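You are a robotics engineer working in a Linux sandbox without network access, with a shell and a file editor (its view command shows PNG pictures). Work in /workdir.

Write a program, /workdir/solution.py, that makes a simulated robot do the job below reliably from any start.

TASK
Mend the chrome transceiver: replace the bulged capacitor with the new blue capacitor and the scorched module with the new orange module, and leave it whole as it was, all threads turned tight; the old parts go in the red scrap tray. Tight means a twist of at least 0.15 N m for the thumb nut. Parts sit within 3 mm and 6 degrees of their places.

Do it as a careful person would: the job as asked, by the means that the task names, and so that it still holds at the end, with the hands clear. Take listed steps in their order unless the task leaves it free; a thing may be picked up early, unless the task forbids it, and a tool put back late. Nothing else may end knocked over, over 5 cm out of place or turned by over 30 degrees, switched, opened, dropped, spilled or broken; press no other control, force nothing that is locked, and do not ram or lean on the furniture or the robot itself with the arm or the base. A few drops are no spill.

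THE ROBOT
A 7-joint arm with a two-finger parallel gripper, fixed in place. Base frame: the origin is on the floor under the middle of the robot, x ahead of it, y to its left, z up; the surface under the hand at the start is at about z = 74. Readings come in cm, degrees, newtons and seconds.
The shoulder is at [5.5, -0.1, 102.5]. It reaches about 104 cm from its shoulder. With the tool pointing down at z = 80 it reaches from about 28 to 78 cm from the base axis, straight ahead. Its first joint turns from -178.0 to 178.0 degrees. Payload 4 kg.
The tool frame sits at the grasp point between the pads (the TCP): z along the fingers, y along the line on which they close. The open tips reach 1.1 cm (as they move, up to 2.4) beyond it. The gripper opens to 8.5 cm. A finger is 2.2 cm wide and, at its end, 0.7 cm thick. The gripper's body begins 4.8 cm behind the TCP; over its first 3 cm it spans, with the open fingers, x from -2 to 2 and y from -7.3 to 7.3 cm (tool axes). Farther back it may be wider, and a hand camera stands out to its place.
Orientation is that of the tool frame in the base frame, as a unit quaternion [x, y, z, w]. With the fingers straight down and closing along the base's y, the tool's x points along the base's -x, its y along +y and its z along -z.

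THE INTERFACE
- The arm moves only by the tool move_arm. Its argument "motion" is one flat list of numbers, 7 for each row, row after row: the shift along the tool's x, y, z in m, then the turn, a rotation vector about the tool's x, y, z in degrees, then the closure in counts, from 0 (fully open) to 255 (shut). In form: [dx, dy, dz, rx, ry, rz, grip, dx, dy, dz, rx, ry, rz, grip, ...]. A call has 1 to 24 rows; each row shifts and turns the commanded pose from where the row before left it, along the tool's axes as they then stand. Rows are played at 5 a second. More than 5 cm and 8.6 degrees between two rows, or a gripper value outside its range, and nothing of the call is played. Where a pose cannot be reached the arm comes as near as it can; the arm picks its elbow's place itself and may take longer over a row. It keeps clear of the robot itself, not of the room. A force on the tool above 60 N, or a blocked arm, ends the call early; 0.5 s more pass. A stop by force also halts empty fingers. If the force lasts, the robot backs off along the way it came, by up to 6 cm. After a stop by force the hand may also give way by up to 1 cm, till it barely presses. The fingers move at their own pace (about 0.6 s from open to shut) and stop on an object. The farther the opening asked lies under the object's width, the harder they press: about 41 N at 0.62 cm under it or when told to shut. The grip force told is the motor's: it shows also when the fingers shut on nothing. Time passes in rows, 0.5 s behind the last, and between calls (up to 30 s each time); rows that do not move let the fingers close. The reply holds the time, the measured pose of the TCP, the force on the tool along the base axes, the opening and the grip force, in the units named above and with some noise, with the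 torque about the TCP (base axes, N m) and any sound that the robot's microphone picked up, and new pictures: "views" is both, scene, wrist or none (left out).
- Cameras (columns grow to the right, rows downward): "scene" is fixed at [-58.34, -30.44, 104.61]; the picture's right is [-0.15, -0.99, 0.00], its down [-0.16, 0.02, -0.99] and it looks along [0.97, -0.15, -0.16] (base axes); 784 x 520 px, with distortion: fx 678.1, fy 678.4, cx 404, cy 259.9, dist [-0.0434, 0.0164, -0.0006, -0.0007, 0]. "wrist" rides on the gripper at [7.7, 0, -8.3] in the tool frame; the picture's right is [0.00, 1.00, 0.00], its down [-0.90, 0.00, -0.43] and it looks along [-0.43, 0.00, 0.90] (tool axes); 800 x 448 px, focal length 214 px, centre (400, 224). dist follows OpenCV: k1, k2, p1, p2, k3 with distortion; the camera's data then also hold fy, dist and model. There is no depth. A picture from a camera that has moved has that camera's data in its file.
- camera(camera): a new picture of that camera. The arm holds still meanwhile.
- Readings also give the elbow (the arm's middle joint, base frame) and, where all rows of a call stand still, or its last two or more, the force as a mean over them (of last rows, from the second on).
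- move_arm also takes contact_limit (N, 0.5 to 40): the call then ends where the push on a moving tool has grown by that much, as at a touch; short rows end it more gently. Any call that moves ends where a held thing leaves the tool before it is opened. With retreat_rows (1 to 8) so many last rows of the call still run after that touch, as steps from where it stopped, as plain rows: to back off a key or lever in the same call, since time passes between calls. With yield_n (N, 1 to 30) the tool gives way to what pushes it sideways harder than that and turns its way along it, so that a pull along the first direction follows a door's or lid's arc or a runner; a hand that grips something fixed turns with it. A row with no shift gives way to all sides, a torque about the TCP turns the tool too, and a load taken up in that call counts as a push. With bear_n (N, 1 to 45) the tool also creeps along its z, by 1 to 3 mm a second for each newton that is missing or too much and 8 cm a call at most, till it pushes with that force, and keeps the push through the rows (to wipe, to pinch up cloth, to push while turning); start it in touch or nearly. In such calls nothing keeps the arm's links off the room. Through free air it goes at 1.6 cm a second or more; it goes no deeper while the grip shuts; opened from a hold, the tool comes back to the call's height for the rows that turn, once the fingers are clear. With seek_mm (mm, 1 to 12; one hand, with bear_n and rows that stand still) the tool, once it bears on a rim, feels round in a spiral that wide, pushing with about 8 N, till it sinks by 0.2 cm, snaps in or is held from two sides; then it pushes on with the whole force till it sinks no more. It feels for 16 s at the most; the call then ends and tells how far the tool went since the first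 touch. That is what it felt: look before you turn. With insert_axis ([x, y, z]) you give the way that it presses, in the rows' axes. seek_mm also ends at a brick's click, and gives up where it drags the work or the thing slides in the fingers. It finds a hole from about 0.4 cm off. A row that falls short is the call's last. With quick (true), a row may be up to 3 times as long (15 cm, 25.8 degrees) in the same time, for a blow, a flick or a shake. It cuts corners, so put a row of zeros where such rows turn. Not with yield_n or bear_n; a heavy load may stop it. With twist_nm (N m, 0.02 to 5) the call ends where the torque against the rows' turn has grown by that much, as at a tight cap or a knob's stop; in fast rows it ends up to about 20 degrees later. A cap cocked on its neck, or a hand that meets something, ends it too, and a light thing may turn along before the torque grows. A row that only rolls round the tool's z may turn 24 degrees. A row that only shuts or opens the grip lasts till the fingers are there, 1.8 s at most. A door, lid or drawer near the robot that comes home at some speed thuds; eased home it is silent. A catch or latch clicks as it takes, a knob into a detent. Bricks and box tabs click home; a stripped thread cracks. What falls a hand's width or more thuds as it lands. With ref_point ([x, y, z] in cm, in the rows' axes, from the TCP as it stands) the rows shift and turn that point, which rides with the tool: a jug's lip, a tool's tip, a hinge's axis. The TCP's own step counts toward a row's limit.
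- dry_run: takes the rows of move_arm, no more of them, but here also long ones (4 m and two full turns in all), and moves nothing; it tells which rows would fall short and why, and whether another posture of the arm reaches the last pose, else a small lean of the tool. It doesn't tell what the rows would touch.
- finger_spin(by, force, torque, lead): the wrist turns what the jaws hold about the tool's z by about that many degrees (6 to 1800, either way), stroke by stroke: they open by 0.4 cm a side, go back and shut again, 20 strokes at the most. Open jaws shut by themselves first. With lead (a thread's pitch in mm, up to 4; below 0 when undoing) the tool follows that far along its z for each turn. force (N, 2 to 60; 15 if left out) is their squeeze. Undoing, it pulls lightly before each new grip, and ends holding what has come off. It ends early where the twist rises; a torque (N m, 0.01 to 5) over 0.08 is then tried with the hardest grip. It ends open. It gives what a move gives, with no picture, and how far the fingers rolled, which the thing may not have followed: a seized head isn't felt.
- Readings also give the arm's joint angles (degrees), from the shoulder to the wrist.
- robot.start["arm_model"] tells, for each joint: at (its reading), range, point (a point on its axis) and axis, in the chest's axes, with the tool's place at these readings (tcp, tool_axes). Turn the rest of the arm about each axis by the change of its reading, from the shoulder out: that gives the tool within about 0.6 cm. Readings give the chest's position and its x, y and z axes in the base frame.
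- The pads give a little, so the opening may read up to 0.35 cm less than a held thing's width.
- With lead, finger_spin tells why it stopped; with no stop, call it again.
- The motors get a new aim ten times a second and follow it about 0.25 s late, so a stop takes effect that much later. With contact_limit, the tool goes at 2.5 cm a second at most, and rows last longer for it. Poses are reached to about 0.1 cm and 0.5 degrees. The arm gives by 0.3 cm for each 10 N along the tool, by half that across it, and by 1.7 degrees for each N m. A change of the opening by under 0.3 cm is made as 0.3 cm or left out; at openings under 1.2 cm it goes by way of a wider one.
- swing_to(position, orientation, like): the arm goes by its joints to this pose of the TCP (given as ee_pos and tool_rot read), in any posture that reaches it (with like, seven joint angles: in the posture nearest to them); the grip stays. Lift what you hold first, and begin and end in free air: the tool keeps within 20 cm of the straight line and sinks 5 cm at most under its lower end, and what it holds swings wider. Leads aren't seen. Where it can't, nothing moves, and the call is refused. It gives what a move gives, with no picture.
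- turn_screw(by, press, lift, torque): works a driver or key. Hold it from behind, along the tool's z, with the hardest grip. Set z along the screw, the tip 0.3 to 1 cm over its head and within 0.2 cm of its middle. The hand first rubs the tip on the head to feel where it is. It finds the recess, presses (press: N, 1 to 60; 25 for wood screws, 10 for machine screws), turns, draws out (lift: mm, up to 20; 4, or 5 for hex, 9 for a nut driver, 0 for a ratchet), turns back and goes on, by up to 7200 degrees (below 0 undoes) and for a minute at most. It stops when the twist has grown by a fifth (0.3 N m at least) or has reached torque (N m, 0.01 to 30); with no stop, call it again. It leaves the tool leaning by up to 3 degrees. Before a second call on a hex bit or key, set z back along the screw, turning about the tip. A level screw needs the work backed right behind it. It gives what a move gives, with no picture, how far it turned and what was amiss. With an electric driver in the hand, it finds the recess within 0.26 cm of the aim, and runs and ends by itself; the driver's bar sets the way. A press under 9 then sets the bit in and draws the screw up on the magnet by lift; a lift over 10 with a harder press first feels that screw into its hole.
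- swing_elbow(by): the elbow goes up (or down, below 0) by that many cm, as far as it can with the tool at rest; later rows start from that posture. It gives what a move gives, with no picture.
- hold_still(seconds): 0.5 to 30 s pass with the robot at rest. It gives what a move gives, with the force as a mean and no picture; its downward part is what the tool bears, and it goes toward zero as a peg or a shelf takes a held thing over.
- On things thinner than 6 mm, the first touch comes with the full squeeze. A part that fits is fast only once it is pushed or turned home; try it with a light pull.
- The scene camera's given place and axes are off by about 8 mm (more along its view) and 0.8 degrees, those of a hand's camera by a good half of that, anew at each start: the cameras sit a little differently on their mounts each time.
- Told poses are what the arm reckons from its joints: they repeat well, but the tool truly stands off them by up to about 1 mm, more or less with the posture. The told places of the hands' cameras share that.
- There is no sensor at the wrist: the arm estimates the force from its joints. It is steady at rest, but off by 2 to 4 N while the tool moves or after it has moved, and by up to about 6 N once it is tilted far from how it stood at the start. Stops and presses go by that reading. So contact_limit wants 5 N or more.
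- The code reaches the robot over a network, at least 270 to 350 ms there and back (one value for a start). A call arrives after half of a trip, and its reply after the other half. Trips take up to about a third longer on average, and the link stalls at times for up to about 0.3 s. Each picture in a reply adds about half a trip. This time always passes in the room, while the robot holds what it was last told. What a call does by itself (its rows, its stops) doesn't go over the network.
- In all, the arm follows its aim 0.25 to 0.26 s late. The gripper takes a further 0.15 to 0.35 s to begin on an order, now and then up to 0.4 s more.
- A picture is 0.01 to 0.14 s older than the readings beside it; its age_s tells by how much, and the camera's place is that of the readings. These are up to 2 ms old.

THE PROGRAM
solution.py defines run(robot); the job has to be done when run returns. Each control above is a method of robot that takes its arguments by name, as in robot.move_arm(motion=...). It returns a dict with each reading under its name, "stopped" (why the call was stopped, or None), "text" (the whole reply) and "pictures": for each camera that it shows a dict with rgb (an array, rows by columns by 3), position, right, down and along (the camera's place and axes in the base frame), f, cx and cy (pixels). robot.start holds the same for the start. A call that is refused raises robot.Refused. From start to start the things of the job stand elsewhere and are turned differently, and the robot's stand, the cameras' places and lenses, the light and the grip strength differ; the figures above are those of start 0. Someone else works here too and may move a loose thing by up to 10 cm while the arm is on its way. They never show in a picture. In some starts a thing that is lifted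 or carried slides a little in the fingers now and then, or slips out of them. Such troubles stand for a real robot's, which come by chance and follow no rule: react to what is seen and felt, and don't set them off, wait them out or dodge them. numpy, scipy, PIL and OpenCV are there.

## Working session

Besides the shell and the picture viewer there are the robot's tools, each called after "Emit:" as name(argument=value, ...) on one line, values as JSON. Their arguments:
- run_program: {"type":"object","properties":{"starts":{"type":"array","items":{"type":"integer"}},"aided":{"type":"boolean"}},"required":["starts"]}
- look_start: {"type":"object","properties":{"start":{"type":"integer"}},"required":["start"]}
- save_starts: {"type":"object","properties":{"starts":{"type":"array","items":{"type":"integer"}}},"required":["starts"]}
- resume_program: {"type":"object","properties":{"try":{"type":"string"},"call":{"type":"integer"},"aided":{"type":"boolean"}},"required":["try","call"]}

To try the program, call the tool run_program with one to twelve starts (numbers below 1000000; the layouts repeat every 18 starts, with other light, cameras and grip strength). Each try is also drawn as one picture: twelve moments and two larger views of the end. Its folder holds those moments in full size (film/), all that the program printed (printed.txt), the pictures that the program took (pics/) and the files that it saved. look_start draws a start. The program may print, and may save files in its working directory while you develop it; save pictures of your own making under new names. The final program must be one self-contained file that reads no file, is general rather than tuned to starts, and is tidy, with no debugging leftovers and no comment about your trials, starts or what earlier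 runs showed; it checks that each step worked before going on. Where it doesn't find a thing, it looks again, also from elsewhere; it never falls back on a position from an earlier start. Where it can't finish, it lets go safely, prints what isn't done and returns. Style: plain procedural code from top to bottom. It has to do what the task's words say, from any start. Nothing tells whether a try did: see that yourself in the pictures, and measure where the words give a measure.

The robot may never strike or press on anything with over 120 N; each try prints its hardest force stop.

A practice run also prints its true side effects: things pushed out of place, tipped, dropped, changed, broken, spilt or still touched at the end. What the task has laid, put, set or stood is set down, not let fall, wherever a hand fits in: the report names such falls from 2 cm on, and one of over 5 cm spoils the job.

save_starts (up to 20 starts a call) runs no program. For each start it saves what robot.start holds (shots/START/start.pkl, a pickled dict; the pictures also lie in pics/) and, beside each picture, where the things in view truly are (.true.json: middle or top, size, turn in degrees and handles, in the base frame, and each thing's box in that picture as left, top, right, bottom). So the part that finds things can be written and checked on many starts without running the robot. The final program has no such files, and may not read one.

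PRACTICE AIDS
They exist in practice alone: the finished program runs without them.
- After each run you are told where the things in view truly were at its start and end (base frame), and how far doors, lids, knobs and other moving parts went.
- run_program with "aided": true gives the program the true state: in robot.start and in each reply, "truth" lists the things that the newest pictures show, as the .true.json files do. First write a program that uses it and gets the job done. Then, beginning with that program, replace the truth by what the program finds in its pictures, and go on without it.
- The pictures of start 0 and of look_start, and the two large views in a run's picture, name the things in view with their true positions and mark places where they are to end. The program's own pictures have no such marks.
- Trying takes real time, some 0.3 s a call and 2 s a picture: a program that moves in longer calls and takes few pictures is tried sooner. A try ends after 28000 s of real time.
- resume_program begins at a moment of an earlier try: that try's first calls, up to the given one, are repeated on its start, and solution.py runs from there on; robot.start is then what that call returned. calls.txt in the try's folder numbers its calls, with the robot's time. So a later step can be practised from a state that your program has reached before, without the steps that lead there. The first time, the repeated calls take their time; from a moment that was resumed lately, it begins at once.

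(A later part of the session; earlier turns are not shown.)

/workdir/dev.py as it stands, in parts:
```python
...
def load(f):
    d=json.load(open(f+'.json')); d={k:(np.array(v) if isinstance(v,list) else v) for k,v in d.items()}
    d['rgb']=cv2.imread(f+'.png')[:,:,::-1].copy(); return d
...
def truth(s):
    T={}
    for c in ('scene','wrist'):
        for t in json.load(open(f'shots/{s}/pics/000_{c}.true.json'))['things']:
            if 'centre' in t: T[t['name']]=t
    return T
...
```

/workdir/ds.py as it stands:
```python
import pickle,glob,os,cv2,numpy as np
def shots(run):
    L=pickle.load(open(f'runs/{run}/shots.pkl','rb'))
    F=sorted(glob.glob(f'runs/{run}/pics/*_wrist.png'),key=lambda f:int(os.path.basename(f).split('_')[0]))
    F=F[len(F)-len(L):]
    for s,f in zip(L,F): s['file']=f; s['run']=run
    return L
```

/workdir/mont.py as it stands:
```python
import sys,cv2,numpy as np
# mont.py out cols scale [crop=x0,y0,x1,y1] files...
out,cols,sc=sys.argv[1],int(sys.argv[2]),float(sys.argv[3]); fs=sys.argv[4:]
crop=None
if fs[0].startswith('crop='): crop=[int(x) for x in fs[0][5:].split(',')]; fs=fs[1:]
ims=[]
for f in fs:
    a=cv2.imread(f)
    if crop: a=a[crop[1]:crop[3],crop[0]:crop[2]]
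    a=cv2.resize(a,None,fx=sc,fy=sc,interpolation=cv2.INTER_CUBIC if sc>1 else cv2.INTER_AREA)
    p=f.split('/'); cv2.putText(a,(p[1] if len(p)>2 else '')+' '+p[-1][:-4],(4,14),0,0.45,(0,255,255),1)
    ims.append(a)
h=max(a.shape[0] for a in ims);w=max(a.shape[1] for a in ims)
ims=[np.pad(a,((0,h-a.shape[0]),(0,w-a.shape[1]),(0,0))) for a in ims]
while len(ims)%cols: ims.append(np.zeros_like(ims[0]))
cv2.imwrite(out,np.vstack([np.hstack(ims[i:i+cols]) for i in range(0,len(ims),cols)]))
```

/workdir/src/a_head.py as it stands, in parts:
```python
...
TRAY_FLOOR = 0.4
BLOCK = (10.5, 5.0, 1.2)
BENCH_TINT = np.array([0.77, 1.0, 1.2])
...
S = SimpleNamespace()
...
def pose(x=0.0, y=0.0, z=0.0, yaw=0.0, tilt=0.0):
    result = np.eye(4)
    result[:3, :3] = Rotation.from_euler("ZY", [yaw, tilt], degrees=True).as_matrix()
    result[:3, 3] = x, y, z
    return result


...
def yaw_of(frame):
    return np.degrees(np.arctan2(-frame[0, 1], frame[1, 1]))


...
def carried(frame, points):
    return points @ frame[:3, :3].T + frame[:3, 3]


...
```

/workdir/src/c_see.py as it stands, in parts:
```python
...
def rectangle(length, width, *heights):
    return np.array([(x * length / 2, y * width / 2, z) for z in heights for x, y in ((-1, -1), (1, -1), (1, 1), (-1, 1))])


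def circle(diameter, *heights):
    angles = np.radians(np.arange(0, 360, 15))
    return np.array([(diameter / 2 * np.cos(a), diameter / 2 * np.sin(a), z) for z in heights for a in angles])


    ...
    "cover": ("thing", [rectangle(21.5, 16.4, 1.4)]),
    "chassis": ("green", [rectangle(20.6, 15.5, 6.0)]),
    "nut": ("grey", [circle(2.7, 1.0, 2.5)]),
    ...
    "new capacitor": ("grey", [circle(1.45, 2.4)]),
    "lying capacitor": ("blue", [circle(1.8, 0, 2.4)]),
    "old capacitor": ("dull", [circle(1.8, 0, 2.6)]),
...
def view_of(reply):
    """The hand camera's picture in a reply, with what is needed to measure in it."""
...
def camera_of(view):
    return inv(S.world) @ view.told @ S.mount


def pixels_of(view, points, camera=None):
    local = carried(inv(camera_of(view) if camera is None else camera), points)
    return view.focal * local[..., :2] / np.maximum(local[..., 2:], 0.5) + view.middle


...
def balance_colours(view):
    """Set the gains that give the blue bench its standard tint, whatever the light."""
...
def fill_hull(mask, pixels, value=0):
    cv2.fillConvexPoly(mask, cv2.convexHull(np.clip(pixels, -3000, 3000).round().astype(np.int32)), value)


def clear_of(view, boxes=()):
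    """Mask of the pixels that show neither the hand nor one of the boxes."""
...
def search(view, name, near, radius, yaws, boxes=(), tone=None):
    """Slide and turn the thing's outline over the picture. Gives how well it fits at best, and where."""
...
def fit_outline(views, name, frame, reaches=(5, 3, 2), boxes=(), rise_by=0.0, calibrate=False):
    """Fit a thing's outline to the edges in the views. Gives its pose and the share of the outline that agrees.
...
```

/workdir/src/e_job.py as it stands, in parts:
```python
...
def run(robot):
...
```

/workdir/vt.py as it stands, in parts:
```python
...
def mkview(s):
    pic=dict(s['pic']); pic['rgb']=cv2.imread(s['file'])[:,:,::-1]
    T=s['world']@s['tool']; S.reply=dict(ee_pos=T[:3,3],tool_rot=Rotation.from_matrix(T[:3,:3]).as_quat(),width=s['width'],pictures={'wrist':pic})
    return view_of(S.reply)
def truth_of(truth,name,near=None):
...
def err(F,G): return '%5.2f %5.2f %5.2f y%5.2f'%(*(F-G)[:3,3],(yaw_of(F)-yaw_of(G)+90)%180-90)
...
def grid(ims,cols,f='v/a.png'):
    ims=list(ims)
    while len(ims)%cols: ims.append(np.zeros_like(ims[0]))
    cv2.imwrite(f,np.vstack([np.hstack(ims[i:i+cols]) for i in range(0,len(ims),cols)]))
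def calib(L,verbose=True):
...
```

View /workdir/v/a.png

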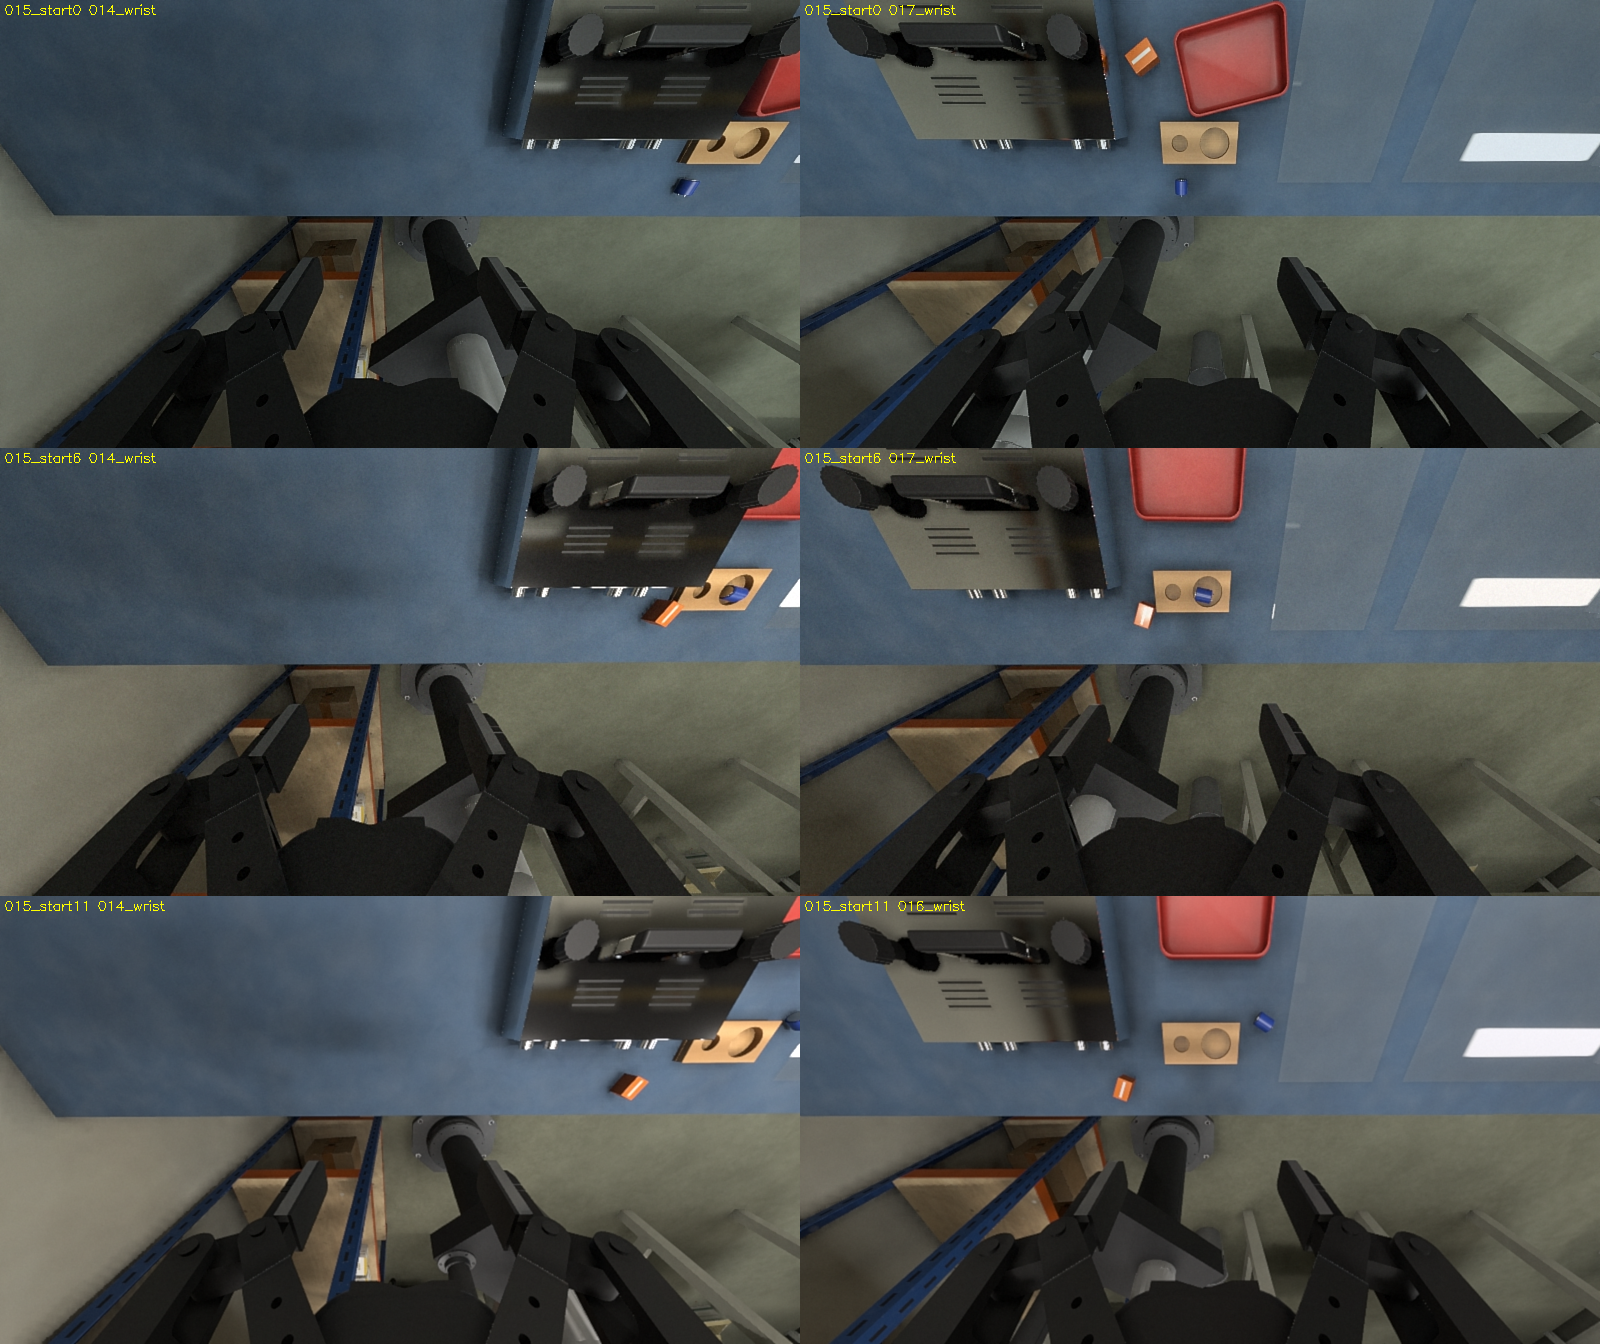

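```bash
cd /workdir; python - <<'E'
import re
s=open('src/c_see.py').read()
s=s.replace('[rectangle(20.6, 15.5, 6.0)]','[rectangle(20.4, 15.75, 6.0)]').replace('[circle(1.8, 0, 2.4)]','[circle(1.8, 0.3, 2.35)]')
open('src/c_see.py','w').write(s)
s=open('src/a_head.py').read()
s=s.replace('BLOCK = (10.5, 5.0, 1.2)','BLOCK = (10.0, 5.1, 1.3)')
open('src/a_head.py','w').write(s)
E
cat > t4.py <<'E'
from vt import *
ims=[]
for r in ('015_start0','015_start5','015_start6','015_start11'):
    L=shots(r); V,F0=calib(L,False)
    I=[i for i,s in enumerate(L) if s['tag']=='locate' and s['name']=='new capacitor' and L[min(i+1,len(L)-1)]['tag']=='end']
    for i in I[:1]:
        VV=[mkview(s) for s in L[i:i+3]]
        T,t=truth_of(L[i]['truth'],'new capacitor'); c=carried(inv(S.world),np.array(t['centre']))
        sc,G=search(VV[0],'lying capacitor',pose(*c,0,90)@pose(z=-1.3),3,range(0,180,10))
        G,q=fit_outline(VV,'lying capacitor',G,rise_by=0.5)
        print(r,'%.2f %.2f'%(sc,q),carried(G,np.array([0,0,1.3])),c,'axis %.0f'%np.degrees(np.arctan2(G[1,2],G[0,2])),t['yaw']-yaw_of(S.world),t['tilt'])
        for v in VV:
            px=pixels_of(v,carried(G,np.array([0,0,1.3]))).round().astype(int); h=24
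            im=np.pad((255*np.clip(v.rgb*S.gains/255,0,1)**0.7).astype(np.uint8)[:,:,::-1],((99,99),(99,99),(0,0)))[99+px[1]-h:99+px[1]+h,99+px[0]-h:99+px[0]+h]
            ims.append(cv2.resize(im,(288,288),interpolation=cv2.INTER_CUBIC))
grid(ims,6)
E
python t4.py
```

```text
015_start0 0.82 0.88 [ 17.43 -14.95  74.74] [ 17.32 -15.06  74.9 ] axis 88 268.0 90
015_start5 0.69 0.89 [ 23.56 -15.15  74.92] [ 23.62 -15.27  74.9 ] axis 161 251.0 90
015_start6 0.61 0.81 [21.63 -9.44 75.41] [21.64 -9.48 75.4 ] axis 168 258.0 90
015_start11 0.73 0.90 [28.17 -6.52 74.83] [28.28 -6.51 74.9 ] axis 149 -29.999999999999993 90
```

View /workdir/v/a.png

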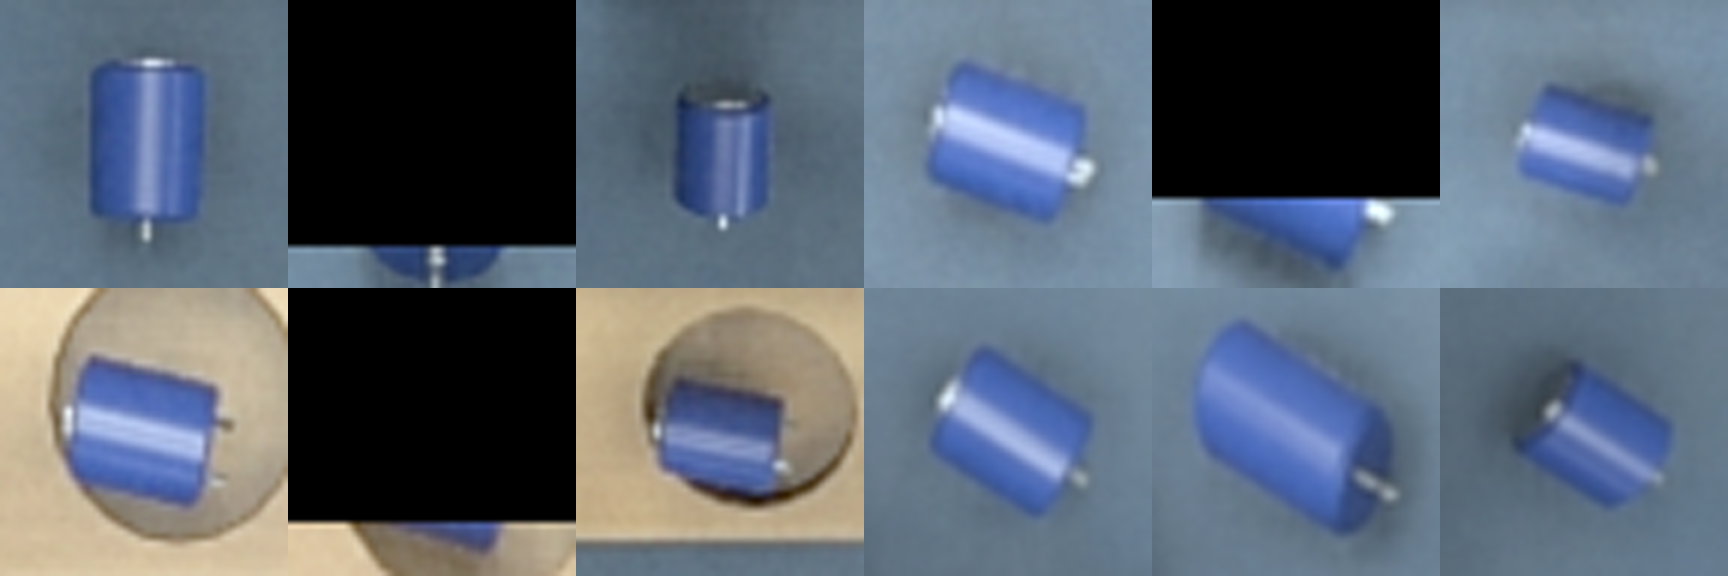

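```bash
cd /workdir; cat > t5.py <<'E'
from vt import *
import dev
ims=[]
for s in range(18):
    st=pickle.load(open(f'shots/{s}/start.pkl','rb')); S.reply=st; S.world=np.eye(4); S.mount=np.eye(4); S.gains=np.ones(3,np.float32)
    v=view_of(st); balance_colours(v); t0=time.process_time()
    sc,F=search(v,'cover',pose(*camera_of(v)[:2,3],78.8),45,range(0,180,6))
    t=dev.truth(s)['chrome cover']; T=pose(*t['centre'][:2],78.8,t['yaw'])
    print(s,'%.2f'%sc,err(F,T),'%.1fs'%(time.process_time()-t0),carried(inv(T),np.array(st['ee_pos'])),carried(inv(T),np.array([5.5,0,0]))[:2])
E
python t5.py; python mont.py v/a.png 2 1 shots/0/pics/*scene.png shots/7/pics/*scene.png
```

```text
0 0.60 -0.73 -0.21  0.00 y-3.00 0.2s [ 19.35 -16.53  22.62] [ -8.91 -51.9 ]
1 0.52 -1.64  1.15  0.00 y-3.00 0.2s [ 23.69 -23.15  30.74] [  1.13 -51.9 ]
2 0.76  0.50 -0.12  0.00 y-3.00 0.2s [ -6.05 -19.86  20.79] [ -8.91 -61.94]
3 0.47 21.95 78.00  0.00 y21.00 0.2s [-30.91 -27.87  25.  ] [ -8.91 -61.94]
4 0.77  0.08 -0.19  0.00 y 3.00 0.2s [ 26.52 -25.22  29.09] [  8.91 -61.94]
5 0.66 -1.91  1.43  0.00 y-3.00 0.2s [  7.29 -26.47  21.15] [ -8.91 -66.89]
6 0.80 -1.19 -1.13 -0.00 y 3.00 0.2s [ 21.88 -20.41  23.61] [ -3.89 -56.92]
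7 0.55 -0.80  1.35  0.00 y-3.00 0.2s [  7.19 -11.67  29.77] [ -3.96 -51.9 ]
8 0.63 -0.76 -0.56 -0.00 y 3.00 0.2s [ 22.94 -23.07  20.84] [  1.13 -61.94]
9 0.68 -0.98  0.62 -0.00 y 3.00 0.2s [  7.35 -20.39  28.29] [ -3.89 -61.87]
10 0.79  0.40 -0.25 -0.00 y 3.00 0.2s [ 6.36 -9.84 23.48] [  1.06 -56.92]
11 0.73 -0.38 -0.17  0.00 y 3.00 0.2s [ -0.32 -18.99  27.48] [  8.91 -61.94]
12 0.47 -56.57 -12.37  0.00 y-3.00 0.2s [ 26.54 -32.45  20.28] [ -8.91 -61.94]
13 0.47 -63.03 -19.65 -0.00 y 3.00 0.2s [ 32.93 -31.64  26.51] [ -8.91 -51.9 ]
14 0.63 -0.15 -0.15  0.00 y 3.00 0.2s [ -6.19 -21.25  28.54] [  8.91 -61.94]
15 0.47 -19.80 21.97  0.00 y-3.00 0.2s [-24.4  -28.33  26.59] [ -3.89 -66.96]
16 0.72  0.41  0.14  0.00 y-3.00 0.2s [  4.18 -15.04  26.06] [ -3.89 -56.92]
17 0.78 -0.89  0.44 -0.00 y 3.00 0.2s [-4.66 -9.79 27.88] [ -8.91 -51.9 ]
```

View /workdir/v/a.png

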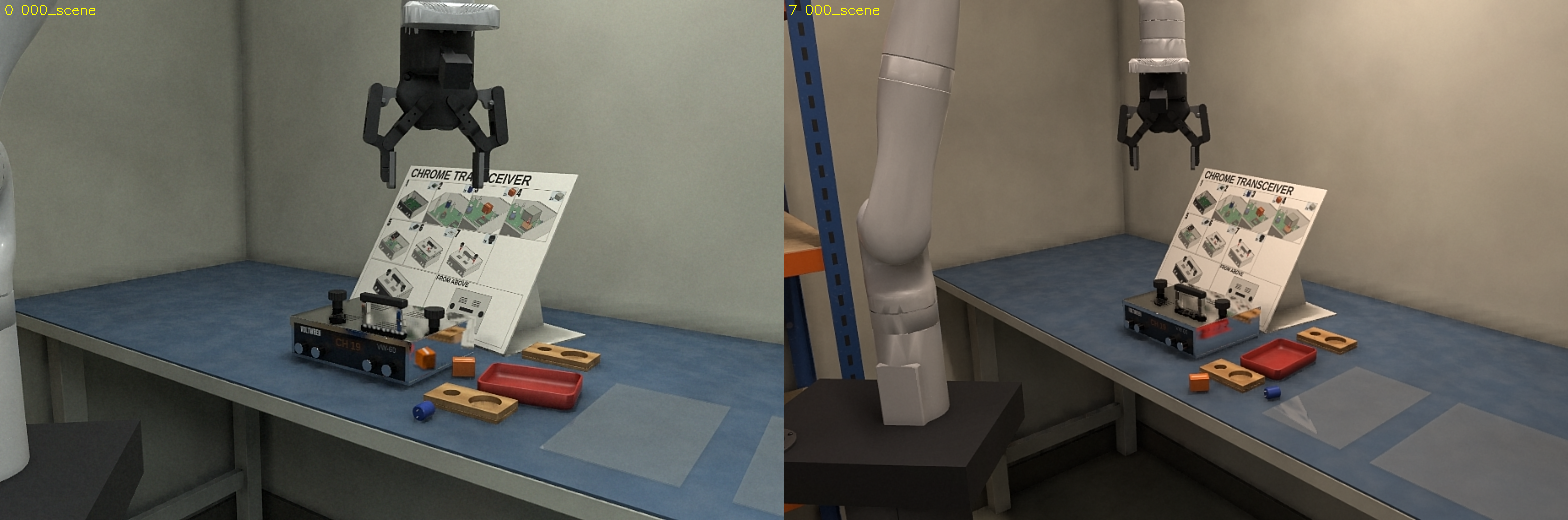

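```bash
cd /workdir; python - <<'E'
from ds import *
import subprocess
L=shots('015_start0')
C=[s for s in L if s['tag']=='chassis']
seen=[];F=[]
for s in C:
    k=tuple(sorted(s['seated']))
    if k not in seen and 'cover' not in k: seen.append(k); F.append(s['file'])
H=[];seen=[]
for s in L:
    if s['tag']=='hand': H.append((s['name'],s['file'],np.round(s['tool'][:3,3])))
print(len(F),[(h[0],h[1][-13:-10]) for h in H])
subprocess.run(['python','mont.py','v/a.png','4','1.3','crop=250,0,550,260']+F[:8])
subprocess.run(['python','mont.py','v/b.png','6','1.3','crop=300,190,500,390']+[h[1] for h in H][:18])
E
```

```text
9 [('new capacitor', '044'), ('right nut', '089'), ('left nut', '134'), ('cover', '153'), ('speaker', '172'), ('can', '191'), ('old capacitor', '216'), ('new capacitor', '234'), ('old module', '260'), ('new module', '278'), ('new module', '296'), ('can', '316'), ('speaker', '335'), ('cover', '362'), ('right nut', '386'), ('left nut', '462')]
```

View /workdir/v/a.png

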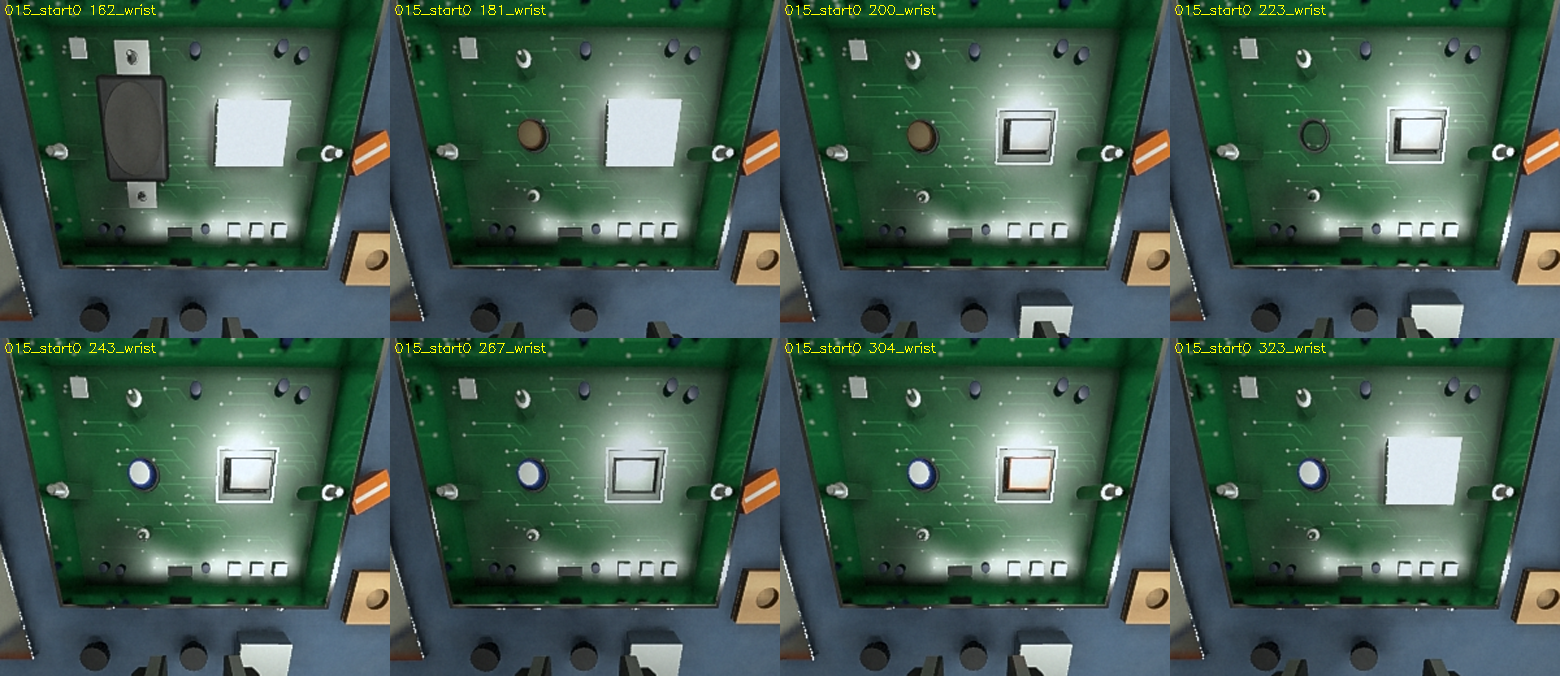

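View /workdir/v/b.png

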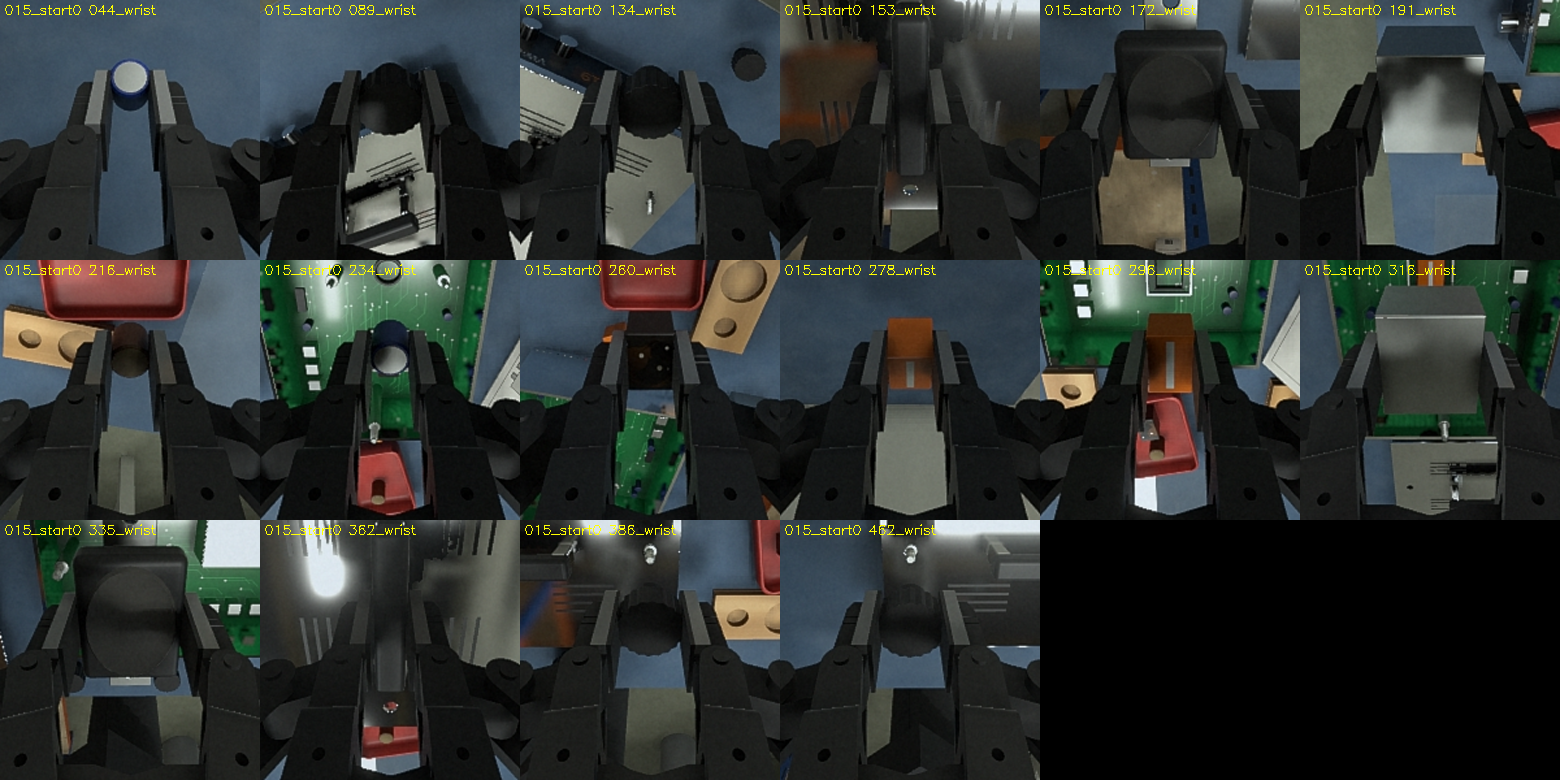

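```bash
cd /workdir; cat > t6.py <<'E'
from vt import *
for r in ('015_start0','015_start5','015_start6','015_start11'):
    L=shots(r); V,F0=calib(L,False)
    for v,s in list(zip(V,[s for s in L if s['tag'] in('high','calib','survey')]))[-3:]:
        R,G,B=((cv2.GaussianBlur(v.rgb,(0,0),0.8)+6)*S.gains).transpose(2,0,1)
        red=(R-G)/(R+G); yel=(G-B)/np.maximum(R-B,10); bl=(B-R)/(B+R)
        out=[r]
        for n,F,pc in (('mod',truth_of(s['truth'],'new module')[0],rectangle(2.6,1.6,0.3,2.3)),('blk',pose(20.2,-9.5,74),rectangle(9,4,1.3)),('tray',truth_of(s['truth'],'tray')[0],rectangle(11,7.5,2.2))):
            if F is None: continue
            m=np.zeros(red.shape,np.uint8); fill_hull(m,pixels_of(v,carried(F,pc)),1); m=(m*clear_of(v,[(pose(z=74),21.5,16.4,6.2)]))>0
            if m.sum()>20: out+=[n,'red',np.percentile(red[m],[10,50,90]),'yel',np.percentile(yel[m],[10,50,90])]
        print(*out)
E
python t6.py
```

```text
015_start0
015_start0 blk red [0.06 0.08 0.16] yel [0.55 0.62 0.66]
015_start0 mod red [0.05 0.22 0.26] yel [0.36 0.42 0.53] blk red [0.06 0.07 0.07] yel [0.6  0.62 0.64] tray red [0.22 0.29 0.47] yel [0.04 0.05 0.07]
015_start5 mod red [0.05 0.2  0.23] yel [0.31 0.46 0.57]
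015_start5 mod red [0.03 0.14 0.24] yel [0.26 0.49 0.7 ] blk red [-0.    0.05  0.14] yel [0.57 0.71 1.01]
015_start5 mod red [0.03 0.18 0.28] yel [0.37 0.51 0.67] blk red [0.03 0.05 0.07] yel [0.62 0.65 0.76] tray red [0.19 0.24 0.44] yel [0.04 0.06 0.07]
015_start6
015_start6 mod red [0.06 0.21 0.25] yel [0.21 0.35 0.52] blk red [-0.01  0.08  0.12] yel [-3.73  0.61  0.65]
015_start6 mod red [-0.02  0.06  0.13] yel [0.08 0.38 0.58] blk red [0.01 0.06 0.07] yel [-1.49  0.62  0.65] tray red [0.24 0.27 0.39] yel [0.04 0.05 0.07]
015_start11 mod red [0.02 0.17 0.21] yel [0.28 0.48 0.56]
015_start11 mod red [0.05 0.2  0.25] yel [0.2  0.39 0.55] blk red [0.05 0.08 0.14] yel [0.56 0.62 0.72]
015_start11 mod red [0.08 0.2  0.23] yel [0.34 0.43 0.45] blk red [0.06 0.06 0.07] yel [0.61 0.63 0.65] tray red [0.26 0.29 0.38] yel [0.04 0.05 0.06]
```

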